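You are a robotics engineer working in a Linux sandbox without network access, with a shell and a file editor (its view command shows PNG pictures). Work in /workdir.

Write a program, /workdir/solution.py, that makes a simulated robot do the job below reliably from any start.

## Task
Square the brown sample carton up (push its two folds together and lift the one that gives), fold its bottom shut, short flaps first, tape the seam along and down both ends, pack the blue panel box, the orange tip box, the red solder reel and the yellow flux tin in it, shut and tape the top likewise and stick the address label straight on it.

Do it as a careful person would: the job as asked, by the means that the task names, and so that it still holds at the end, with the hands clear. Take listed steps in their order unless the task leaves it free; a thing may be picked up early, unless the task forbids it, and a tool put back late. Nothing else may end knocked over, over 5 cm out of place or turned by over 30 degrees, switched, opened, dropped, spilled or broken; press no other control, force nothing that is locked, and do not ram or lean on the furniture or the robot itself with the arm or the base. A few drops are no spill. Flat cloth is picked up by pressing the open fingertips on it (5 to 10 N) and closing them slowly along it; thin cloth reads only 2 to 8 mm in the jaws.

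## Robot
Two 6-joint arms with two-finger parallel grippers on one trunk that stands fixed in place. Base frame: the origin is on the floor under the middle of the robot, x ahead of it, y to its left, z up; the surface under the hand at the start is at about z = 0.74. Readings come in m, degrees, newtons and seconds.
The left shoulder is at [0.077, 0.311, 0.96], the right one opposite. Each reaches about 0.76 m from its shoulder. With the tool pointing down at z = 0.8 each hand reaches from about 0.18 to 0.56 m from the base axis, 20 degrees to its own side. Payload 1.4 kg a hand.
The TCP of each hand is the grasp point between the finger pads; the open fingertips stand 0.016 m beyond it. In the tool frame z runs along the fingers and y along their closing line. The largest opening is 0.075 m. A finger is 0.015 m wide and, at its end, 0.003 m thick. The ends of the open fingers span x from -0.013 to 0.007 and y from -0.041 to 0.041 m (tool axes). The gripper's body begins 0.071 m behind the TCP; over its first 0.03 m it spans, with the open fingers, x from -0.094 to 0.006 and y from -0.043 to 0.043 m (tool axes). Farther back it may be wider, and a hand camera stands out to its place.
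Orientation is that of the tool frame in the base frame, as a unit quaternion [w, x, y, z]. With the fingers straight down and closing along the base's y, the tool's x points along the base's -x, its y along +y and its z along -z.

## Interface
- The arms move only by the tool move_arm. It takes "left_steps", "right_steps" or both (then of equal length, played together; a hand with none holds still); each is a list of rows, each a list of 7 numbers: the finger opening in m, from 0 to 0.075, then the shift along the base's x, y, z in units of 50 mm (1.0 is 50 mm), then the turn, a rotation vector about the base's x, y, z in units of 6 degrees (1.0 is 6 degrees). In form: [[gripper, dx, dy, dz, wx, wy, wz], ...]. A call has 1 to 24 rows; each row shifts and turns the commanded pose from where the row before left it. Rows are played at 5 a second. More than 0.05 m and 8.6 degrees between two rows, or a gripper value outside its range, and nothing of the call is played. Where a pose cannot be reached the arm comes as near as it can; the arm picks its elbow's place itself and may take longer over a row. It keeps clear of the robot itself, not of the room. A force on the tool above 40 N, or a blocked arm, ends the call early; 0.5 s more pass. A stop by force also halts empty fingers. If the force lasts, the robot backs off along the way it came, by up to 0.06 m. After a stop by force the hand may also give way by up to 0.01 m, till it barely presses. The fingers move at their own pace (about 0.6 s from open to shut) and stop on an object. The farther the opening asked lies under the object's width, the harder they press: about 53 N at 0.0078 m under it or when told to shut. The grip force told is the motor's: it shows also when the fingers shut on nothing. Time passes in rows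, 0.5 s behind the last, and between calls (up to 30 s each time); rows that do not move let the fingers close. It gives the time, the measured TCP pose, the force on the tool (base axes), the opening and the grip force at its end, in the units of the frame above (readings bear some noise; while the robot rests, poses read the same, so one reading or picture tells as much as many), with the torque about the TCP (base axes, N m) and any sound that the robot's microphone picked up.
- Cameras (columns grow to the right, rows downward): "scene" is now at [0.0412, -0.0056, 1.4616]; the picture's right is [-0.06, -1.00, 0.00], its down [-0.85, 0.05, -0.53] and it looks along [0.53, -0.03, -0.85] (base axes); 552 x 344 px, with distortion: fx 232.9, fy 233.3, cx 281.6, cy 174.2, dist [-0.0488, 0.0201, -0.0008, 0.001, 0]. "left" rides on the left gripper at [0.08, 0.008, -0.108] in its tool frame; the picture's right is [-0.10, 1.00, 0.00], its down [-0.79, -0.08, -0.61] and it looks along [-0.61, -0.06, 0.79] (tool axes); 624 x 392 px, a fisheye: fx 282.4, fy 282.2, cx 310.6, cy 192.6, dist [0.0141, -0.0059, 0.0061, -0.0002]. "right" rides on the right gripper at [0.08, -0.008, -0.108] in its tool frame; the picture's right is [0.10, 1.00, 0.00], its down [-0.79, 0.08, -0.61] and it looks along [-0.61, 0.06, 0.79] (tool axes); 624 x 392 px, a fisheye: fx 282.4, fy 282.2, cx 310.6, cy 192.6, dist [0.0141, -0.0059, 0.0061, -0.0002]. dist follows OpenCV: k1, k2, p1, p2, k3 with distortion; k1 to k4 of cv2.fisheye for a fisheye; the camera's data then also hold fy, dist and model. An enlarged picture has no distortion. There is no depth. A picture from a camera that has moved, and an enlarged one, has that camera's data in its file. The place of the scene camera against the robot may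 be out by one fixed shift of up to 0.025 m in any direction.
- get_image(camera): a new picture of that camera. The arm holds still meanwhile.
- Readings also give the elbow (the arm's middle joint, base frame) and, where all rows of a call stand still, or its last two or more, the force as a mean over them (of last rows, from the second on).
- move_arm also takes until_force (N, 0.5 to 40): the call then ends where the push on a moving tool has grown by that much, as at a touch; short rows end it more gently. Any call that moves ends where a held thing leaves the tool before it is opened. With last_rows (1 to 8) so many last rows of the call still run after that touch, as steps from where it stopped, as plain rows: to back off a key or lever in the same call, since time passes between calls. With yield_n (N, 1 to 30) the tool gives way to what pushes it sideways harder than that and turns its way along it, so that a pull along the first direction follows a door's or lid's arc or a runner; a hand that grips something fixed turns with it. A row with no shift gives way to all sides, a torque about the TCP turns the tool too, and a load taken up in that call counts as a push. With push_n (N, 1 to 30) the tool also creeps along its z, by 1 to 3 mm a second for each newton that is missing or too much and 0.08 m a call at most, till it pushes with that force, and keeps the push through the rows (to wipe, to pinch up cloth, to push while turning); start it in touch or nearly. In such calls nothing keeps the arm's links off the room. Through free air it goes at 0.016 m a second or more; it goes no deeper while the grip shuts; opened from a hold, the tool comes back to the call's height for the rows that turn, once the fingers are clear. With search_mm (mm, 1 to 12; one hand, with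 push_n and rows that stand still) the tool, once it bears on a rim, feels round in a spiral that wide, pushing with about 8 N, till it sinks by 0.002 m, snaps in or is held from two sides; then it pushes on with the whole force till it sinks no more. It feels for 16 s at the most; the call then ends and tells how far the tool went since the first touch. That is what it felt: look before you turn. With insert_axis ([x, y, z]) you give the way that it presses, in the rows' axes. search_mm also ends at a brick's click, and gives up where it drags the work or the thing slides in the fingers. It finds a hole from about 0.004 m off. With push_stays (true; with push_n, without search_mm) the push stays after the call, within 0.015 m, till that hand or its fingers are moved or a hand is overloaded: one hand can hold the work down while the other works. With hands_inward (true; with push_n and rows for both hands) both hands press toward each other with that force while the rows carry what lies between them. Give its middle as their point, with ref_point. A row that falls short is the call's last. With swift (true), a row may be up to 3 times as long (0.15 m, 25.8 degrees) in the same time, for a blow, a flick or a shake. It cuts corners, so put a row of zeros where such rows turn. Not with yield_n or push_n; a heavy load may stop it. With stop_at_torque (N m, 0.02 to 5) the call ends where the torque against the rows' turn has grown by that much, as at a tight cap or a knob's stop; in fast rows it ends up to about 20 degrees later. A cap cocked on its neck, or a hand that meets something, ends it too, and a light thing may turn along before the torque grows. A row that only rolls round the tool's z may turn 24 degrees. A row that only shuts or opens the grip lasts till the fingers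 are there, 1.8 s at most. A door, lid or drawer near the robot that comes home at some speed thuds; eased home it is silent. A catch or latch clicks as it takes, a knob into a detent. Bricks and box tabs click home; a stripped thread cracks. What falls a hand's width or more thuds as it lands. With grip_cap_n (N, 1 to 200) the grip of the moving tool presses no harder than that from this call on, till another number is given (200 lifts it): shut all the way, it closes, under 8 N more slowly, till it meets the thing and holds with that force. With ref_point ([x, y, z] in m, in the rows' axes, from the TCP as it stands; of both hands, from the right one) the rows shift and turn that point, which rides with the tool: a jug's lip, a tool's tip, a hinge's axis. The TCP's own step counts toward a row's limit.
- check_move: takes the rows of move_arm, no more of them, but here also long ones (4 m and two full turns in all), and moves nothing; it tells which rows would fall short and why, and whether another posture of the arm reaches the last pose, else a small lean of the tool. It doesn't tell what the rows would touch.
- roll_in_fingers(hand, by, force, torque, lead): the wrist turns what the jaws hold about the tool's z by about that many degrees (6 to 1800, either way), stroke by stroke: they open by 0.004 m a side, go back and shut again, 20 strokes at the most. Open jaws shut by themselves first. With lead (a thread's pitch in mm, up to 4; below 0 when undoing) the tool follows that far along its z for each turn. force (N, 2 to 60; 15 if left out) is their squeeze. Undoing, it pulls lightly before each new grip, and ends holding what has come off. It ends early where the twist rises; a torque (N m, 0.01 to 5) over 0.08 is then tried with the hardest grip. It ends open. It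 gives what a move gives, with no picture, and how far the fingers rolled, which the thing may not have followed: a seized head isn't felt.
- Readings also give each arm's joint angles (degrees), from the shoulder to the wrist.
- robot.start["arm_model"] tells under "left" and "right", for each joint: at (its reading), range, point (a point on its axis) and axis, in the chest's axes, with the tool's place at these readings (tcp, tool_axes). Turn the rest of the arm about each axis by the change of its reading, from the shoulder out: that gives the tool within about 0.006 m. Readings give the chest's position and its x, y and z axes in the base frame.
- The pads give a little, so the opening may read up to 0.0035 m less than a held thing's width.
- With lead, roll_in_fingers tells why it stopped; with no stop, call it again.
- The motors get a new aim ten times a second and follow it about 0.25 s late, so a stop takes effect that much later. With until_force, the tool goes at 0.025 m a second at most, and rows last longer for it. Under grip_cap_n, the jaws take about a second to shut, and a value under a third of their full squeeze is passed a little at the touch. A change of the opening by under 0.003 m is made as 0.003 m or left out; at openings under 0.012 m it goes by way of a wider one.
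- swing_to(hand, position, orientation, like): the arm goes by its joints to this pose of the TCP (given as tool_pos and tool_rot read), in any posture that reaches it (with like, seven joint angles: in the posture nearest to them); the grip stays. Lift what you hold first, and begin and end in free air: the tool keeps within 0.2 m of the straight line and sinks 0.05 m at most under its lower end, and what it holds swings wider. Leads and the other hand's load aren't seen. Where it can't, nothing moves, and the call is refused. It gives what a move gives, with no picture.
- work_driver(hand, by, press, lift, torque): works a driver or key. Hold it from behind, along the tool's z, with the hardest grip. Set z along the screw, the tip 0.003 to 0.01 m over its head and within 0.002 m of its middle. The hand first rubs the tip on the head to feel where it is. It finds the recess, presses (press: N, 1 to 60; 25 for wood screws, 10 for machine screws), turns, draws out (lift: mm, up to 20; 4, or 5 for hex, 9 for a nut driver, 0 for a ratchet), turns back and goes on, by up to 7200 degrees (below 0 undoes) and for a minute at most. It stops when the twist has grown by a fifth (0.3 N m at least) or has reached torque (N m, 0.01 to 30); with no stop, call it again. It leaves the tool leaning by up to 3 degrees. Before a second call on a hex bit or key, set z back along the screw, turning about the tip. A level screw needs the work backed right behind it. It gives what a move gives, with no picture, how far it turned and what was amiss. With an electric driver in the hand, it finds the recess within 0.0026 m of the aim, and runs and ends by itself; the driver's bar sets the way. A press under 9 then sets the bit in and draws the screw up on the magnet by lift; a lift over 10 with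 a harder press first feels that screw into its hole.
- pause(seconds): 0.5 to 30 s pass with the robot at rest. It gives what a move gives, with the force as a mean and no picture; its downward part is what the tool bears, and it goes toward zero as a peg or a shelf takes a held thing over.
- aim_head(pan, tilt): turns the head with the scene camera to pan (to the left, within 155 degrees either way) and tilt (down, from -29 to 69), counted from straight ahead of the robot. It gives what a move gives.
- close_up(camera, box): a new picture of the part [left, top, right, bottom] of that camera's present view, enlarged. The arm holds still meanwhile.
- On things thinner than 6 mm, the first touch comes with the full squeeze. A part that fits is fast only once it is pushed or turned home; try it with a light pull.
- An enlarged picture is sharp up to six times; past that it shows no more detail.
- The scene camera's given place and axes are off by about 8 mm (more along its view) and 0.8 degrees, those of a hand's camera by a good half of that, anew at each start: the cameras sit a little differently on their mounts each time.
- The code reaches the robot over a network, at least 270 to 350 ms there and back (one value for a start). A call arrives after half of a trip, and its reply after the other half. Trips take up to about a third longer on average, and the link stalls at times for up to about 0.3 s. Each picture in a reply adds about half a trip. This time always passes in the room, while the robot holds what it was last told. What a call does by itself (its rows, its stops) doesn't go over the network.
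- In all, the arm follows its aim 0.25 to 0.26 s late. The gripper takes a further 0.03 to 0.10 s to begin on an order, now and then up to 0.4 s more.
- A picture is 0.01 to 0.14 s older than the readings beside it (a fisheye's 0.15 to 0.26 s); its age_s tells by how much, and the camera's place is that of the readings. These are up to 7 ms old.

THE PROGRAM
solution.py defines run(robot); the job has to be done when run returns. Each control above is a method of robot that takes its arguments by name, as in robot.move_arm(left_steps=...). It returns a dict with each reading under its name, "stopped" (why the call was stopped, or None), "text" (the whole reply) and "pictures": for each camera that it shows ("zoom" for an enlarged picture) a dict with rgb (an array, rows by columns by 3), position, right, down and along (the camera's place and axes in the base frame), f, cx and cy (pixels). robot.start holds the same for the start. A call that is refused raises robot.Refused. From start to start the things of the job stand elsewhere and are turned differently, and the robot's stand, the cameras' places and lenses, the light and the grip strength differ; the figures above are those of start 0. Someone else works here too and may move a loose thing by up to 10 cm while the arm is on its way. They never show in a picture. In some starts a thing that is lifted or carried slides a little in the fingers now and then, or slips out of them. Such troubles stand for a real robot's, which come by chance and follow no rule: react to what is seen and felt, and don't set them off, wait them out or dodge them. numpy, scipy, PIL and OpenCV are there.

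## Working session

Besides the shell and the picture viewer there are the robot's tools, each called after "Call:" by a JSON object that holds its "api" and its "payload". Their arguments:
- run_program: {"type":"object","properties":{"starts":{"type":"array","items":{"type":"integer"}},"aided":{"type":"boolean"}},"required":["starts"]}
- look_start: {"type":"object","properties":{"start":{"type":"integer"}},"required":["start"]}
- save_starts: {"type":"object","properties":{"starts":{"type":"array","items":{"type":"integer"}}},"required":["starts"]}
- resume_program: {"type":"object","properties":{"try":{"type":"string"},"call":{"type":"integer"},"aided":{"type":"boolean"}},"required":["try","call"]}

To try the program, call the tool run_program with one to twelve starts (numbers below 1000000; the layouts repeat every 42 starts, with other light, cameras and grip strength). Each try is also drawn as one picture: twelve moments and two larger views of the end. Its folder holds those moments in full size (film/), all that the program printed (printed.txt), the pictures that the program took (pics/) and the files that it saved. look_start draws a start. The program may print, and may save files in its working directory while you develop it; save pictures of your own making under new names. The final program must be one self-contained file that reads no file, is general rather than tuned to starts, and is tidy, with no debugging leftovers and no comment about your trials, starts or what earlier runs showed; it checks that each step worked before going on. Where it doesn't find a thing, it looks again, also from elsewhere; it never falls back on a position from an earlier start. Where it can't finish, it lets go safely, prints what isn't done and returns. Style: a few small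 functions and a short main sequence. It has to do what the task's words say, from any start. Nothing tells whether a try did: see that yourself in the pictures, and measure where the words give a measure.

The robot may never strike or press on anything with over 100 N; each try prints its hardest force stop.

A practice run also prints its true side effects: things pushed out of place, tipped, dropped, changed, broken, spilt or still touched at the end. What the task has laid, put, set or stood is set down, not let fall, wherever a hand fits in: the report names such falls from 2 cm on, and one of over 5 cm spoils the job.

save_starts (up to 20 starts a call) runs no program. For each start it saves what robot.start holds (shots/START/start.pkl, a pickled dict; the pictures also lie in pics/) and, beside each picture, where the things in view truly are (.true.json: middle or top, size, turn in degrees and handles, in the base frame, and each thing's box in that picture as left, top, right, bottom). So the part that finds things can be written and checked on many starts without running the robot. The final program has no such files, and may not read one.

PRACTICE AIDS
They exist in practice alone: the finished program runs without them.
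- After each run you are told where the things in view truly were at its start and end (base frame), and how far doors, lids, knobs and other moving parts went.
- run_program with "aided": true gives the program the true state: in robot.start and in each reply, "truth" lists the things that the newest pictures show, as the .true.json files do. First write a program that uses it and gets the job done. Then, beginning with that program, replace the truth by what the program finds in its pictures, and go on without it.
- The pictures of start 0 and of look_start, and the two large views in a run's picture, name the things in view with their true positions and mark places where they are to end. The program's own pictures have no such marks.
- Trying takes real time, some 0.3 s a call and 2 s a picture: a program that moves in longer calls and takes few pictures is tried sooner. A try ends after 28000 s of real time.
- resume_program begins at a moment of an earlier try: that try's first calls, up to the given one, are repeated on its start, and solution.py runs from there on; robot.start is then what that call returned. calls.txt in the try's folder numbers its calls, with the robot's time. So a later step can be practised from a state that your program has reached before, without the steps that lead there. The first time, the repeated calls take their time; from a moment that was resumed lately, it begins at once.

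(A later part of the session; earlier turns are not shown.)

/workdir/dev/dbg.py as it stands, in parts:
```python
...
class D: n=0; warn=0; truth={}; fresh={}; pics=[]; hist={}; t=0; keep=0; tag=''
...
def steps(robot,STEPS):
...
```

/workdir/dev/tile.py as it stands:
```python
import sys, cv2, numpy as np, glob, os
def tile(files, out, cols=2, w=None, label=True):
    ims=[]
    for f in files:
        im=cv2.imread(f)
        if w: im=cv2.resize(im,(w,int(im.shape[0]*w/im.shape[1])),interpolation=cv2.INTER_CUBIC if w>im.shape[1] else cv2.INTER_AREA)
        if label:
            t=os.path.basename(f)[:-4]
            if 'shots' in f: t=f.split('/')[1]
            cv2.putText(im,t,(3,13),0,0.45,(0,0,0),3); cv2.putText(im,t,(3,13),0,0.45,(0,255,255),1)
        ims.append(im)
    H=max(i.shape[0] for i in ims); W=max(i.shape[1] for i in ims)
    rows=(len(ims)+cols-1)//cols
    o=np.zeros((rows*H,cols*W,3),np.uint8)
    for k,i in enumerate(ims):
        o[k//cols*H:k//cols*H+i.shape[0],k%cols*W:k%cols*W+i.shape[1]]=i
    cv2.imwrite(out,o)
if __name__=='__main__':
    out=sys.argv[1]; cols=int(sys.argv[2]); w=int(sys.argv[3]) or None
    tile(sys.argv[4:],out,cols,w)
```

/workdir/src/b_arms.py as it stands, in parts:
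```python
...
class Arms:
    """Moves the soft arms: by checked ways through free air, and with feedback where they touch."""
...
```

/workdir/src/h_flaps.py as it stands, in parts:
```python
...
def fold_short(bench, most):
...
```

```bash
cd /workdir && dev/lg 071 survey
```

```text
runs/071_start1
== survey call 30 t=47
#31 t=47 find carton (0.504,0.065,-90,0) err 2,-3,1 tilt 0 lw=2
#34 t=64 find carton (0.504,0.065,-90,0) err 2,-3,1 tilt 0 lw=2
#37 t=73 find carton (0.443,0.030,-78,0) err 0,-3,0 tilt 0 lw=2
#40 t=80 find carton (0.424,0.101,-77,2) err -3,-6,1 tilt 0 lw=2
#75 t=174 find carton (0.463,-0.012,-75,94) tilt None lw=93
== square call 75 t=174
#79 t=186 find carton (0.467,-0.021,-75,98) tilt None lw=93
#88 t=209 find carton (0.405,-0.012,-89,2) err 1,0,2 tilt 90 bbf=4 lw=92
== stand call 88 t=209
#92 t=221 find carton (0.404,-0.012,-89,2) err 0,0,2 tilt 90 bbf=4 lw=92
#95 t=229 find carton (0.428,-0.020,-91,2) err 0,0,1 tilt 90 bbf=4 lw=91
== bring call 95 t=229
 low comfort fold_short 0.01
#98 t=236 find carton (0.427,-0.020,-90,2) err -1,0,2 tilt 90 bbf=4 lw=91
 ! 119 move_arm ['stopped in row 2 (right hand): the force on the tool passed its limit at 42 N']
 ! 120 move_arm ['stopped in row 11 (right hand): the force on the tool passed its limit at 44 N']
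 ! 121 move_arm ['stopped in row 11 (right hand): the force on the tool passed its limit at 42 N']
 ! 122 move_arm ['stopped in row 12 (right hand): the force on the tool passed its limit at 43 N']
 ! 123 move_arm ['stopped in row 13 (right hand): the force on the tool passed its limit at 43 N']
 ! 124 move_arm ['stopped in row 13 (right hand): the force on the tool passed its limit at 44 N']
 ! 126 move_arm ['stopped in row 13 (right hand): the force on the tool passed its limit at 41 N']
#127 t=315 find carton (0.452,-0.024,-93,7) err 4,-2,0 tilt 90 bbf=4 lbf=2 lw=91 rbf=2
== short call 127 t=315
#132 t=324 find carton (0.459,-0.013,-91,6) err 3,2,1 tilt 90 bbf=4 lw=88
#135 t=327 find carton (0.458,-0.013,-92,6) err 2,2,0 tilt 90 bbf=4 lw=88
#141 t=344 find carton (0.518,0.003,-13,9) err 40,-6,4 tilt 90 bbf=4 lw=68
#144 t=352 find carton (0.519,0.002,-13,8) err 65,-20,3 tilt 90 bbf=4 btf=2
#149 t=365 find carton (0.440,-0.028,-51,12) err 24,-23,0 tilt 90 bbf=4 btf=2 lw=67
#152 t=373 find carton (0.440,-0.025,-51,12) err 24,-20,0 tilt 90 bbf=4 lw=67
#156 t=384 find carton (0.492,0.001,-12,62) err 41,-2,3 tilt 90 bbf=4 lw=66
#159 t=391 find carton (0.492,0.001,-12,62) err 68,-16,2 tilt 90 bbf=4 btf=2
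#164 t=404 find carton (0.449,-0.007,-34,56) err 39,-6,15 tilt 90 bbf=4 btf=2 lw=67
#167 t=407 find carton (0.437,-0.023,-49,13) err 42,-47,0 tilt 90 bbf=4 btf=2
#170 t=412 find carton (0.437,-0.023,-49,13) err 42,-47,0 tilt 90 bbf=4 btf=2
#175 t=422 find carton (0.445,-0.034,-51,12) err 25,-23,0 tilt 90 bbf=4 btf=2 lw=66
#178 t=433 find carton (0.445,-0.032,-52,13) err 25,-21,0 tilt 90 bbf=4 lw=66
#182 t=444 find carton (0.485,0.002,-12,60) err 37,-2,4 tilt 90 bbf=4 lw=65
#185 t=451 find carton (0.486,0.002,-12,59) err 66,-16,4 tilt 90 bbf=4 btf=2
#189 t=462 find carton (0.447,-0.007,-32,55) err 38,-4,13 tilt 90 bbf=4 btf=2 lw=66
<run_path>.Trouble: the carton does not come to its place
real 359 sim 462 calls 189
runs/071_start6
== survey call 30 t=44
#31 t=44 find carton (0.274,-0.070,-109,0) tilt None
#34 t=58 find carton (0.275,-0.070,-109,0) tilt None lw=2
#37 t=68 find carton (0.377,0.054,-102,0) tilt None lw=2
#40 t=75 find carton (0.377,0.053,-102,0) tilt None lw=2
#42 t=81 find carton (0.376,0.056,-99,0) tilt None lw=2
#45 t=86 find carton (0.376,0.055,-100,0) tilt None lw=2
#47 t=92 find carton (0.376,0.056,-99,0) tilt None lw=2
#50 t=97 find carton (0.376,0.056,-99,0) tilt None lw=2
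#52 t=102 find carton (0.376,0.058,-99,0) tilt None lw=2
#55 t=110 find carton (0.386,0.128,-99,2) tilt None lw=2
 ! 65 move_arm ['stopped in row 8 (right hand): the arm was blocked (hand on something outside)']
#69 t=134 find carton (0.389,0.125,-100,2) tilt None lw=2
#70 t=134 find carton (0.377,0.052,-100,0) tilt None lw=2
#75 t=142 find carton (0.390,0.125,-100,2) tilt None lw=2
 ! 86 move_arm ['stopped in row 8 (right hand): the arm was blocked']
#90 t=168 find carton (0.400,0.136,-103,2) tilt None lw=2
#91 t=168 find carton (0.383,0.058,-103,0) tilt None lw=2
#96 t=179 find carton (0.383,0.060,-103,0) tilt None lw=2
#98 t=184 find carton (0.381,0.061,-100,0) tilt None lw=2
#101 t=192 find carton (0.392,0.131,-100,2) tilt None lw=2
#118 t=223 find carton (0.392,0.124,-103,2) tilt None lw=2
#119 t=223 find carton (0.377,0.054,-103,0) tilt None lw=2
#122 t=230 find carton (0.378,0.056,-102,0) tilt None lw=2
#124 t=236 find carton (0.376,0.064,-94,0) tilt None lw=2
#127 t=244 find carton (0.380,0.136,-94,2) tilt None lw=2
#140 t=264 find carton (0.380,0.139,-94,2) tilt None lw=2
#141 t=264 find carton (0.376,0.066,-94,0) tilt None lw=2
#144 t=269 find carton (0.380,0.138,-94,2) tilt None lw=2
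#160 t=295 find carton (0.380,0.139,-94,2) tilt None lw=2
#161 t=295 find carton (0.376,0.066,-93,0) tilt None lw=2
#164 t=301 find carton (0.380,0.139,-94,2) tilt None lw=2
#179 t=325 find carton (0.379,0.139,-94,2) tilt None lw=2
#180 t=325 find carton (0.375,0.066,-94,0) tilt None lw=2
#183 t=331 find carton (0.379,0.138,-94,2) tilt None lw=2
#197 t=355 find carton (0.380,0.139,-94,2) tilt None lw=2
#198 t=355 find carton (0.376,0.066,-94,0) tilt None lw=2
#201 t=361 find carton (0.381,0.139,-94,2) err -1,-4,0 tilt 0 lw=2
#214 t=384 find carton (0.380,0.139,-94,2) tilt None lw=2
<run_path>.Trouble: the carton does not open
real 363 sim 384 calls 214
```

```bash
cd /workdir && ls runs/071_start1/film; sed -n 96,128p runs/071_start1/calls.txt | tr '\n' ';' | sed 's/ s move_arm//g'; python3 dev/tile.py view/a.png 3 533 $(ls runs/071_start1/film/*.png | sed -n 7,9p)
```

```text
00_0s.png
01_15s.png
02_34s.png
03_59s.png
04_85s.png
05_106s.png
06_161s.png
07_193s.png
08_241s.png
09_330s.png
10_391s.png
11_463s.png
96 233.3;97 236.1;98 236.5 s close_up;99 238.7;100 239.8;101 241.3;102 242.3;103 243.7;104 244.8;105 246.1;106 247.4;107 248.8;108 250.0;109 251.3;110 252.4;111 253.7;112 254.8;113 256.1;114 257.3;115 258.6;116 259.8;117 261.1;118 262.2;119 263.5;120 266.7;121 269.9;122 273.5;123 277.1;124 280.7;125 311.6 s pause;126 314.9;127 315.3 s close_up;128 318.8;
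```

View /workdir/view/a.png

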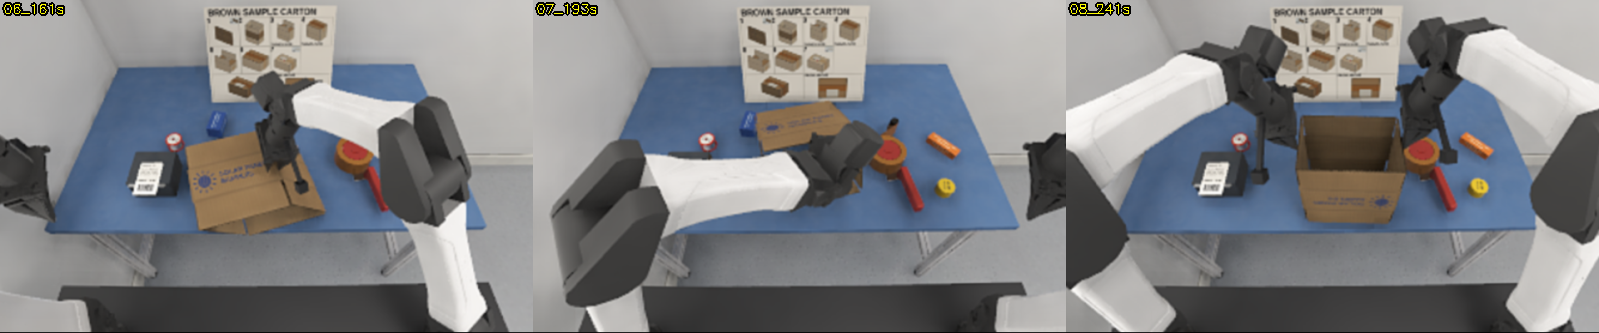

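```bash
cd /workdir && cat > dev/x4.py <<'EOF'
def once(b):
    D.verbose=2; b.arms.wait=lambda s: 1/0
    f=Arms.follow; Arms.follow=lambda a,*S,**k: f(a,*S[:8],**k)
    fold_short(b,147)
def run(robot):
    steps(robot,[('short',once)])
EOF
dev/res 071_start1 bring dev/x4.py
```

```text
runs/071_start1 call 95
14:44:03
```

Call:
{"api": "resume_program", "payload": {"try": "071_start1", "call": 95, "aided": true}}

```text
start 1: the program ran to its end; ended at 267 s after 35 calls; force stops 0; side effects: so carton left bottom is still touched; so carton right bottom is still touched; picture: runs/072_start1/film.png
truly, at the start (base frame, m): blue panel box middle [0.692, 0.183, 0.759], turned -10.0 degrees; brown sample carton inside top [0.463, 0.144, 0.818], turned -92.0 degrees; orange tip box middle [0.599, -0.431, 0.752], turned -138.0 degrees; red solder reel middle [0.619, 0.311, 0.756], turned 157.0 degrees; yellow flux tin middle [0.443, -0.392, 0.755], turned 170.0 degrees; address label middle [0.448, 0.335, 0.815], turned -90.0 degrees; brown sample carton back bottom flap middle [0.414, -0.005, 0.751], turned to 0.0 degrees (shut 90.0, open 0.0); brown sample carton back wall middle [0.501, -0.007, 0.751], turned to 178.0 degrees (shut 90.0, open 0.0); brown sample carton front bottom flap middle [0.419, 0.145, 0.742], turned to 0.0 degrees (shut 90.0, open 0.0); brown sample carton left bottom flap middle [0.424, 0.18, 0.748], turned to 0.0 degrees (shut 90.0, open 0.0); label feeder middle [0.481, 0.335, 0.777], turned -90.0 degrees; brown sample carton back top flap middle [0.587, -0.01, 0.751], turned to 0.0 degrees (shut 90.0, open 0.0); red tape gun middle [0.519, -0.256, 0.769], turned 10.0 degrees; brown sample carton left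 wall middle [0.506, 0.178, 0.748], turned to 2.0 degrees (shut 90.0, open 0.0); brown sample carton front top flap middle [0.592, 0.14, 0.742], turned to 0.0 degrees (shut 90.0, open 0.0)
truly, at the end (base frame, m): brown sample carton middle [0.377, -0.023, 0.86], turned -92.0 degrees; brown sample carton inside top [0.454, -0.026, 0.902], turned -92.0 degrees; orange tip box middle [0.599, -0.431, 0.752], turned -138.0 degrees; red solder reel middle [0.619, 0.311, 0.756], turned 157.0 degrees; yellow flux tin middle [0.443, -0.392, 0.755], turned 170.0 degrees; address label middle [0.448, 0.335, 0.815], turned -90.0 degrees; brown sample carton right bottom flap middle [0.45, -0.133, 0.943], turned to 2.7 degrees (shut 90.0, open 0.0); brown sample carton left bottom flap middle [0.459, 0.087, 0.943], turned to 2.3 degrees (shut 90.0, open 0.0); brown sample carton right wall middle [0.45, -0.135, 0.86], turned to 92.2 degrees (shut 90.0, open 0.0); brown sample carton left wall middle [0.459, 0.088, 0.86], turned to 92.2 degrees (shut 90.0, open 0.0); brown sample carton front bottom flap middle [0.378, -0.023, 0.947], turned to 0.1 degrees (shut 90.0, open 0.0); brown sample carton back bottom flap middle [0.528, -0.024, 0.946], turned to 4.1 degrees (shut 90.0, open 0.0); brown sample carton back wall middle [0.531, -0.024, 0.86], turned to 87.8 degrees (shut 90.0, open 0.0); brown sample carton right top flap middle [0.449, -0.135, 0.778], turned to 0.0 degrees (shut 90.0, open 0.0); brown sample carton left top flap middle [0.459, 0.088, 0.778], turned to -0.0 degrees (shut 90.0, open 0.0); brown sample carton back top flap middle [0.518, -0.023, 0.776], turned to 19.6 degrees (shut 90.0, open 0.0)
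truly, parts that move: brown sample carton back bottom flap turns from 90 (shut) to 0 (open) degrees: 0 at the start, -4.2 to 17.5 on the way, 4.1 at the end; brown sample carton back wall turns from 90 (shut) to 0 (open) degrees: 178 at the start, 45 to 178 on the way, 87.8 at the end; brown sample carton front bottom flap turns from 90 (shut) to 0 (open) degrees: 0 at the start, 0 to 0.1 on the way, 0.1 at the end; brown sample carton left bottom flap turns from 90 (shut) to 0 (open) degrees: 0 at the start, 0 to 2.3 on the way, 2.3 at the end; brown sample carton back top flap turns from 90 (shut) to 0 (open) degrees: 0 at the start, 0 to 19.6 on the way, 19.6 at the end; brown sample carton left wall turns from 90 (shut) to 0 (open) degrees: 2 at the start, 2 to 135 on the way, 92.2 at the end; brown sample carton front top flap turns from 90 (shut) to 0 (open) degrees: 0 at the start, 0 to 3 on the way, 0.8 at the end; brown sample carton left top flap turns from 90 (shut) to 0 (open) degrees: 0 at the start, 0 to 0 on the way, -0 at the end
```

```bash
cd /workdir && dev/lg 072 - 24 ; dev/v 6 266 zoom
```

```text
runs/072_start1
 low comfort fold_short 0.01
#98 t=236 find carton (0.427,-0.020,-90,2) err -1,0,2 tilt 90 bbf=4 lw=91
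#100 L [0 1 -1] [2 -1 1] w0 R [-3 1 -4] [2 1 0] w0 [351 -19] -93.0 90 bbf=4 lw=91
#102 L [-1 1 1] [-1 0 0] w0 R [0 1 2] [4 0 1] w0 [351 -19] -93.0 90 bbf=4 lw=91
#104 L [-3 -6 3] [-4 3 -2] w0 R [1 4 1] [-4 -2 -1] w0 [351 -23] -92.0 90 bbf=4 lw=91
#106 L [1 -4 1] [-5 2 -1] w0 R [1 3 1] [1 0 0] w0 [351 -23] -92.0 90 bbf=4 lw=91
#108 L [0 5 -3] [-4 6 0] w0 R [1 -5 -2] [-3 -5 -1] w0 [352 -23] -92.0 90 bbf=4 lbf=2 lw=91 rbf=2
#110 L [-1 5 -3] [-1 5 1] w0 R [1 -5 -2] [-2 -4 2] w0 [352 -23] -92.0 90 bbf=4 lbf=2 lw=91 rbf=2
#112 L [-1 17 0] [-4 9 2] w0 R [0 -17 -1] [-2 -7 4] w0 [352 -23] -92.0 90 bbf=4 lbf=2 lw=91 rbf=2
#114 L [-1 16 0] [-1 8 7] w0 R [0 -16 -1] [4 -8 7] w0 [353 -23] -92.0 90 bbf=4 lbf=2 lw=91 rbf=2
#116 L [-1 26 6] [-4 14 10] w0 R [1 -26 5] [-1 -15 12] w0 [354 -23] -92.0 90 bbf=4 lbf=2 lw=91 rbf=2
#118 L [1 25 5] [-3 17 14] w0 R [2 -24 5] [-1 -20 10] w0 [355 -23] -92.0 90 bbf=4 lbf=2 lw=91 rbf=2
#120 L [6 35 8] [0 20 20] w0 R [5 -33 12] [2 -23 20] w0 [359 -22] -92.0 90 bbf=4 lbf=2 lw=92 rbf=2
#122 L [6 34 7] [0 20 18] w0 R [6 -34 12] [0 -20 18] w0 [360 -22] -92.0 90 bbf=4 lbf=2 lw=92 rbf=2
#124 L [14 43 17] [0 22 20] w0 R [14 -43 20] [1 -21 23] w0 [368 -23] -92.0 90 bbf=4 lbf=2 lw=92 rbf=2
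#126 L [15 43 17] [0 21 21] w0 R [14 -45 18] [1 -20 22] w0 [369 -23] -92.0 90 bbf=4 lbf=2 lw=92 rbf=2
#128 L [25 49 23] [-5 22 21] w0 R [24 -50 27] [2 -24 26] w0 [377 -23] -92.0 90 bbf=4 lbf=2 lw=92 rbf=2
#130 L [24 49 26] [0 22 22] w0 R [24 -51 25] [0 -24 23] w0 [377 -23] -92.0 90 bbf=4 lbf=2 lw=92 rbf=2
 fold_short(b,147)
 fold_pair(bench, plan, 4)
 bench.arms.wait(30)
 D.verbose=2; b.arms.wait=lambda s: 1/0
ZeroDivisionError: division by zero
real 33 sim 266 calls 130
```

View /workdir/view/a.png

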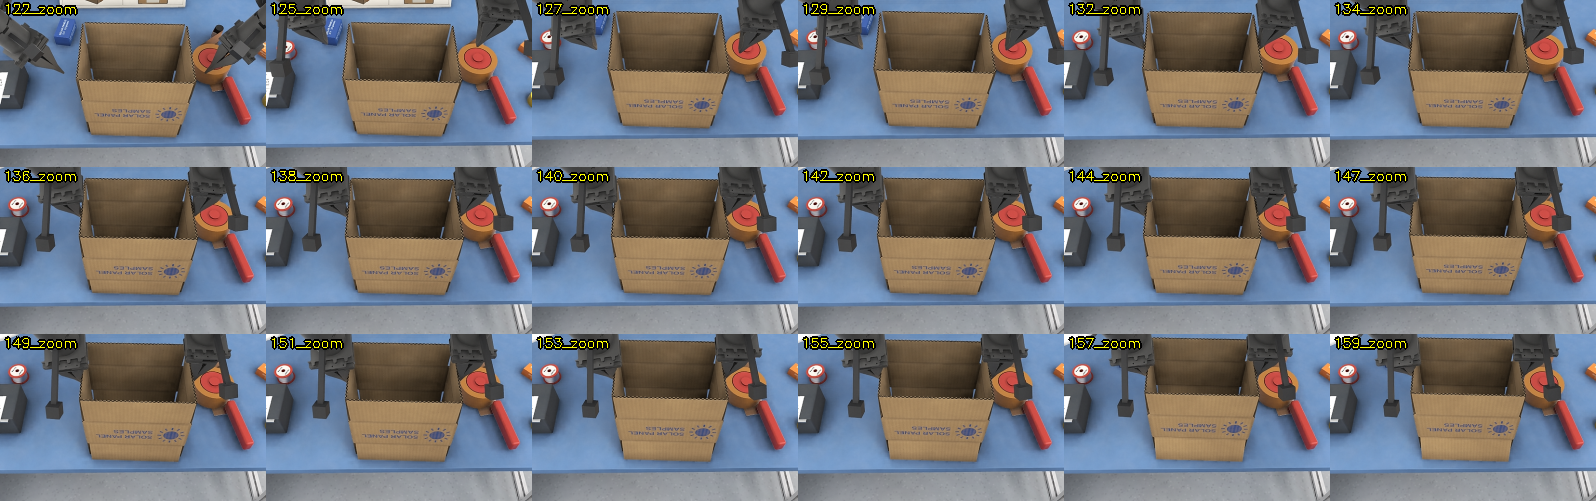

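```bash
cd /workdir; wc -l src/*.py dev/*.py; cat src/a_geom.py src/b_arms.py
```

```text
   259 src/a_geom.py
   183 src/b_arms.py
   147 src/c_see.py
   135 src/d_things.py
   156 src/e_bench.py
   169 src/f_square.py
   108 src/g_carry.py
    54 src/h_flaps.py
     1 dev/_state.py
    42 dev/base.py
     9 dev/c1.py
    15 dev/col.py
   120 dev/dbg.py
    20 dev/e1.py
    11 dev/e10.py
    15 dev/e11.py
    22 dev/e12.py
    14 dev/e13.py
    15 dev/e14.py
     8 dev/e15.py
    12 dev/e16.py
    18 dev/e17.py
    10 dev/e18.py
    16 dev/e19.py
     9 dev/e2.py
    35 dev/e20.py
    17 dev/e21.py
     7 dev/e22.py
    10 dev/e23.py
    25 dev/e3.py
    18 dev/e4.py
    26 dev/e5.py
    16 dev/e6.py
    21 dev/e7.py
    16 dev/e8.py
    20 dev/e9.py
    26 dev/fake.py
    19 dev/k1.py
     8 dev/k2.py
    30 dev/lay.py
    12 dev/lib.py
     8 dev/names.py
    27 dev/offline.py
    16 dev/ortho.py
    21 dev/ov.py
   300 dev/rig.py
    33 dev/s1.py
    27 dev/s2.py
    31 dev/s3.py
    30 dev/s4.py
     2 dev/scene0.py
    14 dev/t1.py
    20 dev/t2.py
    40 dev/t3.py
    15 dev/t4.py
    20 dev/tile.py
    19 dev/x1.py
     7 dev/x2.py
     2 dev/x3.py
     6 dev/x4.py
    11 dev/x5.py
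  2523 total
"""Squares up, tapes, packs and labels the sample carton with two arms.

Lengths are in metres and angles in degrees, in the robot's base frame.
"""
from itertools import product
from typing import NamedTuple

import cv2
import numpy as np
from scipy.optimize import least_squares


# ---------------------------------------------------------------- geometry

X, Y, Z = np.eye(3)
NONE = np.zeros(3)
SIDE = {'left': 1, 'right': -1}
OTHER = {'left': 'right', 'right': 'left'}
TABLE = .74


class Trouble(Exception):
    """A step could not be done."""


def vec(*values):
    return np.array(values, float)


def norm(v):
    return float(np.linalg.norm(v))


def unit(v):
    return v / norm(v)


def sin(angle):
    return np.sin(np.radians(angle))


def cos(angle):
    return np.cos(np.radians(angle))


def wrap(angle, period=360):
    return (angle + period / 2) % period - period / 2


def heading(angle):
    return vec(cos(angle), sin(angle), 0)


def angle_of(x, y):
    return np.degrees(np.arctan2(y, x))


def rot(axis, angle):
    return cv2.Rodrigues(unit(axis) * np.radians(angle))[0]


def rotvec(matrix):
    return cv2.Rodrigues(np.ascontiguousarray(matrix))[0].ravel()


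def from_quaternion(q):
    return cv2.Rodrigues(2 * np.arctan2(norm(q[1:]), q[0]) * unit(vec(*q[1:]) + 1e-12))[0]


def to_quaternion(matrix):
    turn = rotvec(matrix) + 1e-12
    return [float(np.cos(norm(turn) / 2)), *map(float, unit(turn) * np.sin(norm(turn) / 2))]


def frame(z, x):
    """Axes with this z, and an x as near to the given one as can be."""
    z = unit(z)
    x = unit(x - z * (x @ z))
    return np.column_stack([x, np.cross(z, x), z])


def leaning(x, tilt=0, toward=None, lean=0):
    """A tool that points down, its camera on side x; the tip is tilted away from x, and leant toward a side."""
    axes = rot(np.cross(Z, x), tilt) @ frame(-Z, x)
    return axes if toward is None else rot(np.cross(toward, Z), lean) @ axes


class Box(NamedTuple):
    middle: np.ndarray
    half: np.ndarray
    axes: np.ndarray = np.eye(3)

    def corners(self):
        signs = np.array([[i, j, k] for i in (-1, 1) for j in (-1, 1) for k in (-1, 1)])
        return self.middle + (signs * self.half) @ self.axes.T

    def gap(self, balls):
        """Distance from the box of each ball (x, y, z, radius); below 0 where they overlap."""
        out = np.abs((balls[..., :3] - self.middle) @ self.axes) - self.half
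        return np.linalg.norm(np.maximum(out, 0), axis=-1) + np.minimum(out.max(-1), 0) - balls[..., 3]


def beads(a, b, radius, count):
    return np.c_[np.linspace(a, b, count), np.broadcast_to(radius, count)]


def placed(balls, origin, axes):
    centres = np.einsum('...ij,nj->...ni', axes, balls[:, :3]) + origin[..., None, :]
    return np.concatenate([centres, np.broadcast_to(balls[:, 3:], (*centres.shape[:-1], 1))], -1)


# ---------------------------------------------------------------- the arms' build

LOW = vec(-148, -88, 16, -88, 2, -118)
HIGH = vec(173, 118, 175, 88, 178, 118)
STIFFNESS = vec(80, 80, 80, 10, 10, 10)         # N m per radian
FRICTION = vec(1, 1, 1, .15, .15, .15)          # N m
TIP = vec(0, 0, .016)                           # the fingertips, in the tool's frame
TRUNK = [Box(vec(0, 0, .8), vec(.155, .4, .105)), Box(vec(0, 0, 1.25), vec(.05, .05, .35))]


class Aim(NamedTuple):
    """Where a point that rides with the tool is to be, the force that it is to press with, and the drag to expect."""
    point: np.ndarray
    axes: np.ndarray
    grip: float = 0.
    at: np.ndarray = TIP
    push: np.ndarray = NONE
    drag: np.ndarray = NONE

    @property
    def tcp(self):
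        return self.point - self.axes @ self.at

    def moved(self, shift):
        return self._replace(point=self.point + shift)

    def pressing(self, push, drag=NONE):
        return self._replace(push=push, drag=drag)

    def opened(self, grip):
        return self._replace(grip=grip)


def touching(point, axes, toward):
    """Shut fingertips with that corner on the point which is foremost in this direction."""
    return Aim(point, axes, 0., TIP + vec(.007, .003, 0) * np.clip(3 * toward @ axes, -1, 1))


def spin(axis, angles):
    """Rotations about the axis with this index, for an array of angles."""
    i, j = (axis + 1) % 3, (axis + 2) % 3
    out = np.zeros((*np.shape(angles), 3, 3))
    out[..., axis, axis] = 1
    out[..., i, i] = out[..., j, j] = cos(angles)
    out[..., j, i] = sin(angles)
    out[..., i, j] = -out[..., j, i]
    return out


def forward(hand, q):
    """TCP, tool axes, and the points that outline the links, at joint angles q."""
    s = SIDE[hand]
    axes = spin(2, -s * q[..., 0])
    shoulder = vec(.06, .3 * s, .96) + .02 * axes[..., 0]
    axes = axes @ spin(1, q[..., 1])
    elbow = shoulder + .264 * axes[..., 2]
    fore = axes @ spin(1, q[..., 2] - 90)
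    pitch = elbow + fore @ vec(.245, 0, .06)
    axes = fore @ spin(1, q[..., 3])
    wrist = pitch + .074 * axes[..., 0]
    outline = shoulder, elbow, elbow + .05 * fore[..., 2], pitch, wrist, wrist + .04 * axes[..., 2]
    axes = axes @ spin(2, s * (q[..., 4] - 90)) @ spin(0, -s * q[..., 5])
    return wrist + axes @ vec(.1663, 0, -.044), axes @ np.array([Z, Y, -X]), outline


def inverse(hand, tcp, axes):
    """Joint angles for poses, whether in their range or not; the arm is stretched where it is too far."""
    s = SIDE[hand]
    wrist = tcp - axes @ vec(.044, 0, .1663) - vec(.06, .3 * s, .96)
    yaw = angle_of(wrist[..., 0], wrist[..., 1])
    axes = spin(2, -yaw) @ axes
    side = np.degrees(np.arcsin(np.clip(axes[..., 1, 2], -1, 1)))
    pitch = wrap(angle_of(axes[..., 0, 2], -axes[..., 2, 2]) - 90) + 90
    rest = spin(2, -side) @ spin(1, -pitch) @ axes
    roll = angle_of(rest[..., 1, 1], rest[..., 2, 1])
    out, up = np.hypot(wrist[..., 0], wrist[..., 1]) - .02 - .074 * cos(pitch), wrist[..., 2] + .074 * sin(pitch)
    reach = np.hypot(out, up)
    bend = np.arccos(np.clip((.264 ** 2 + reach ** 2 - .245 ** 2 - .06 ** 2) / (.528 * reach), -1, 1))
    upper = angle_of(up, out) - np.degrees(bend)
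    lower = angle_of(out - .264 * sin(upper), .264 * cos(upper) - up) + angle_of(.245, .06)
    return np.stack([-s * yaw, upper, wrap(lower - upper) + 90, wrap(pitch - lower), 90 + s * side, -s * roll], -1)


def joints(hand, aim):
    return inverse(hand, aim.tcp, aim.axes)


def jacobian(hand, q, at):
    tcp, axes, _ = forward(hand, q + np.vstack([np.zeros(6), .01 * np.eye(6)]))
    points = tcp + axes @ at
    turns = (axes[1:] @ axes[0].T)[:, (2, 0, 1), (1, 2, 0)]
    return np.c_[points[1:] - points[0], turns].T / np.radians(.01)


def hand_balls(width):
    """The gripper and its camera as balls, in the tool's frame."""
    parts = [beads((-.044, 0, -.11), (-.044, 0, -.166), .04, 3), beads((0, 0, -.135), (.07, 0, -.128), .01, 4),
             vec(.091, 0, -.122, .02)]
    thick = np.linspace(.003, .013, 7)
    for s in (1, -1):
        y = s * width / 2
        parts += [beads((.004, y + s * .002, .013), (-.005, y + s * .013, -.06), thick, 7),
                  beads((-.005, y + s * .002, .013), (-.08, y + s * .013, -.06), thick, 7),
                  beads((-.012, s * .025, -.088), (-.076, s * .025, -.088), .02, 4)]
    return np.vstack(parts)


def arm_balls(hand, q, tool_balls):
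    """An arm with the balls that ride on its tool, at joint angles q."""
    tcp, axes, (shoulder, elbow, crook, pitch, wrist, motor) = forward(hand, q)
    centres = np.concatenate([np.linspace(shoulder, elbow, 6, axis=-2)[..., 2:, :],
                              np.linspace(crook, pitch, 7, axis=-2), np.stack([wrist, motor], -2)], -2)
    links = np.concatenate([centres, np.full((*centres.shape[:-1], 1), .046)], -1)
    return np.concatenate([links, placed(tool_balls, tcp, axes)], -2)


def comfort(hand, aims, obstacles, load=None):
    """For each aim, 1 where the arm has ample room there and in its joints, and about 0 where it has none."""
    q = inverse(hand, np.array([aim.tcp for aim in aims]), np.array([aim.axes for aim in aims]))
    tool = hand_balls(aims[0].grip)
    need = np.minimum(.2 * (TIP[2] - tool[:, 2]), .022)
    if load is not None:
        tool, need = np.vstack([tool, load]), np.r_[need, np.full(len(load), .012)]
    balls = arm_balls(hand, q, tool)
    need = np.r_[np.full(balls.shape[1] - len(need), .03), need]
    room = np.min([(box.gap(balls) + .004) / (need + .004) for box in obstacles + TRUNK], (0, 2))
    return np.minimum(np.minimum(room, 1), np.minimum(q - LOW, HIGH - q).min(-1) / 14)


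def easiest(hand, way, obstacles, *ranges, load=None):
    """The most comfortable way(hand, *style), a list of aims, and its score; a range's first values are preferred."""
    ways = [way(hand, *style) for style in product(*ranges)]
    scores = comfort(hand, sum(ways, []), obstacles, load).reshape(len(ways), -1).min(1)
    scores -= .03 * np.sum(list(product(*(range(len(values)) for values in ranges))), 1)
    return ways[scores.argmax()], scores.max()


def either(way, obstacles, *ranges):
    """The easiest way of either hand as stages ({hand: aim}), and its score."""
    ways = {hand: easiest(hand, way, obstacles, *ranges) for hand in SIDE}
    hand = max(ways, key=lambda hand: ways[hand][1])
    return [{hand: aim} for aim in ways[hand][0]], ways[hand][1]


def together(way, obstacles, *ranges):
    """The easiest ways of both hands as stages ({hand: aim}), and the worse score."""
    ways, scores = zip(*(easiest(hand, way, obstacles, *ranges) for hand in SIDE))
    return [dict(zip(SIDE, aims)) for aims in zip(*ways)], min(scores)


# ---------------------------------------------------------------- moving the arms

MOST_LEAD = vec(7, 7, 7, 25, 25, 12)
MOST_LAG = .117                                         # farther behind its command, an arm counts as blocked


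class Arms:
    """Moves the soft arms: by checked ways through free air, and with feedback where they touch."""

    def __init__(self, robot):
        self.robot = robot
        self.reading = robot.start
        self.sent = {hand: (*self.pose(hand), min(.075, self.width(hand))) for hand in SIDE}
        self.lead = {hand: np.zeros(6) for hand in SIDE}       # how far the joints' commands run ahead
        self.aim = {}
        self.load = {}                                         # balls of what a hand holds
        self.unsure = set()                                    # hands whose commanded pose a stop has changed
        self.sounds = ''
        self.random = np.random.default_rng(0)

    def call(self, name, **arguments):
        reply = getattr(self.robot, name)(**arguments)
        if 't' in reply:
            self.reading = reply
            self.sounds += ''.join(line for line in reply['text'].split('\n') if line.startswith('heard'))
        return reply

    def pose(self, hand):
        return vec(*self.reading[hand + '_tool_pos']), from_quaternion(self.reading[hand + '_tool_rot'])

    def point(self, hand, at=TIP):
        tcp, axes = self.pose(hand)
        return tcp + axes @ at

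    def width(self, hand):
        return self.reading[hand + '_gripper_width']

    def play(self, paths, step, **options):
        """Runs each hand through its list of (tcp, axes, opening); False if that was cut short."""
        rows, poses = {hand: [] for hand in paths}, {hand: [] for hand in paths}
        last = {hand: self.sent[hand] for hand in paths}
        for stage in zip(*paths.values()):
            stage = dict(zip(paths, stage))
            moves = {hand: (to[0] - last[hand][0], rotvec(to[1] @ last[hand][1].T)) for hand, to in stage.items()}
            count = max(max(norm(shift), norm(turn) * .3) for shift, turn in moves.values()) // step + 1
            for hand, (shift, turn) in moves.items():
                tcp, axes, grip = last[hand]
                for part in np.arange(1, count + 1) / count:
                    opening = float(np.clip(grip + part * (stage[hand][2] - grip), 0, .075))
                    rows[hand].append([opening, *map(float, np.r_[shift / .05, np.degrees(turn) / 6] / count)])
                    poses[hand].append((tcp + part * shift, cv2.Rodrigues(part * turn)[0] @ axes, opening))
            last = stage
        for first in range(0, len(rows[hand]), 24):
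            reply = self.call('move_arm', **{h + '_steps': rows[h][first:first + 24] for h in paths}, **options)
            stopped = reply['stopped'] or 'out of reach' in reply['text']
            for hand in paths:
                end = poses[hand][:first + 24][-1]
                self.sent[hand] = (*self.pose(hand), end[2]) if stopped else end
            if stopped:
                self.unsure |= set(paths)
                return False
        return True

    def command(self, hand, aim):
        """The pose to ask for so that the hand comes to its aim and presses there."""
        q = joints(hand, aim)
        jac = jacobian(hand, q, aim.at)[:3]
        strain = jac.T @ (aim.push + aim.drag) / STIFFNESS
        strain = np.degrees(strain) / max(1, norm(jac @ strain) / MOST_LAG)
        return (*forward(hand, np.clip(q + self.lead[hand] + strain, LOW + .5, HIGH - .5))[:2], aim.grip)

    def glide(self, *stages, step=.015, **options):
        """Straight from one stage ({hand: aim}) to the next, without feedback."""
        self.aim.update(stages[-1])
        return self.play({hand: [self.command(hand, stage[hand]) for stage in stages] for hand in stages[0]},
                         step, **options)

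    def correct(self, hand, aim, limit):
        """Adds to the lead what the hand lags behind its aim, except along its push. Returns that lag."""
        tcp, axes = self.pose(hand)
        lag = shift = aim.point - tcp - axes @ aim.at
        jac = jacobian(hand, joints(hand, aim), aim.at)
        if aim.push.any():
            along = unit(aim.push)
            spring = along @ np.linalg.inv(jac[:3] / STIFFNESS @ jac[:3].T)
            shift = lag - along * (spring @ lag) / (spring @ along)
            lag = lag - along * (lag @ along)
        lead = self.lead[hand] + .8 * np.degrees(np.linalg.solve(jac, np.r_[shift, rotvec(aim.axes @ axes.T)]))
        force = np.linalg.lstsq(jac[:3].T / FRICTION[:, None], STIFFNESS * np.radians(lead) / FRICTION, rcond=None)[0]
        self.lead[hand] = lead / max(1, norm(force) / limit, *np.abs(lead) / MOST_LEAD)
        return norm(lag)

    def follow(self, *stages, within=.004, limit=14, tries=3, step=.012):
        """From stage to stage with feedback, straining by `limit` newtons at most. Returns the last lag."""
        for stage in stages:
            for _ in range(tries):
                self.glide(stage, step=step)
                lag = max(self.correct(hand, aim, limit) for hand, aim in stage.items())
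                if lag < within:
                    break
        return lag

    def grip(self, hand, width, **options):
        self.aim[hand] = self.aim[hand].opened(width)
        self.play({hand: [(*self.sent[hand][:2], width)]}, 1, **options)

    def let_go(self, hand, width, back=.06):
        """Eases off where the hand is, opens it, and draws it back along its fingers."""
        tcp, axes = self.pose(hand)
        self.lead[hand] = np.zeros(6)
        self.glide({hand: Aim(tcp, axes, self.aim[hand].grip, NONE)})
        self.grip(hand, width)
        self.glide({hand: self.aim[hand].moved(-back * axes[:, 2])})

    def wait(self, seconds):
        self.call('pause', seconds=seconds)

    def tool_balls(self, hand, width):
        return np.vstack([hand_balls(width), *([self.load[hand]] if hand in self.load else [])])

    def clearance(self, hand, q, width, obstacles, other=True):
        """The least gap to the obstacles, the trunk and the other arm, at each of the joint angles q."""
        balls = arm_balls(hand, q, self.tool_balls(hand, width))
        gaps = np.min([box.gap(balls).min(-1) for box in obstacles + TRUNK], 0)
        if other:
            other = OTHER[hand]
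            still = arm_balls(other, inverse(other, *self.pose(other)), self.tool_balls(other, self.width(other)))
            apart = np.linalg.norm(balls[..., None, :3] - still[:, :3], axis=-1) - balls[..., 3:] - still[:, 3]
            gaps = np.minimum(gaps, apart.min((-1, -2)))
        return gaps

    def plan(self, hand, aim, obstacles):
        """A short way in joint angles that keeps off everything, or None."""
        start, goal = inverse(hand, *self.pose(hand)), joints(hand, aim)
        width = max(aim.grip, self.width(hand))
        ends = self.clearance(hand, np.array([start, goal]), width, obstacles) - .004

        def route(vias):
            nodes = [start, *vias, goal]
            return np.vstack([np.linspace(a, b, int(np.abs((b - a) * vec(1, 1, 1, .6, .6, .4)).max() / 2.5) + 2)[1:]
                              for a, b in zip(nodes, nodes[1:])])

        def free(way, margin):
            run = np.linalg.norm(np.diff(forward(hand, way)[0], axis=0, prepend=self.pose(hand)[0][None]), axis=1).cumsum()
            need = np.minimum(margin, np.minimum(ends[0] + run / 6, ends[1] + (run[-1] - run) / 6))
            return all((self.clearance(hand, way[part], width, obstacles) > need[part]).all()
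                       for part in (slice(2, None, 5), slice(None)))

        if free(route([]), .035):
            return route([])
        for margin, spread in ((.035, 12), (.03, 25), (.015, 15), (.015, 40)):
            tries = [np.clip(start + np.outer(np.sort(self.random.random(count)), goal - start)
                             + self.random.normal(0, spread, (count, 6)) - vec(0, spread / 2, 0, 0, 0, 0),
                             LOW + 5, HIGH - 5) for count in (1, 2) * 100]
            for way in sorted(map(route, tries), key=len):
                if free(way, margin):
                    return way
        return None

    def travel(self, hand, aim, obstacles):
        """Takes one hand through free air to its aim."""
        for _ in range(3):
            way = self.plan(hand, aim, obstacles)
            if way is None:
                raise Trouble('no free way for the %s arm' % hand)
            self.lead[hand], self.aim[hand] = np.zeros(6), aim
            tcps, axes, _ = forward(hand, np.clip(way[::-2][::-1], LOW + .5, HIGH - .5))
            if self.play({hand: [(*pose, aim.grip) for pose in zip(tcps, axes)]}, .04):
                return self.settle(hand)
        raise Trouble('the %s arm was stopped on its way' % hand)

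    def settle(self, hand):
        """After a stop, tells the robot afresh which pose is commanded."""
        if hand in self.unsure:
            tcp, axes, _ = self.sent[hand]
            try:
                self.call('swing_to', hand=hand, position=list(map(float, tcp)), orientation=to_quaternion(axes),
                          like=self.reading[hand + '_joint angles'])
                self.unsure.discard(hand)
            except self.robot.Refused:
                pass
```

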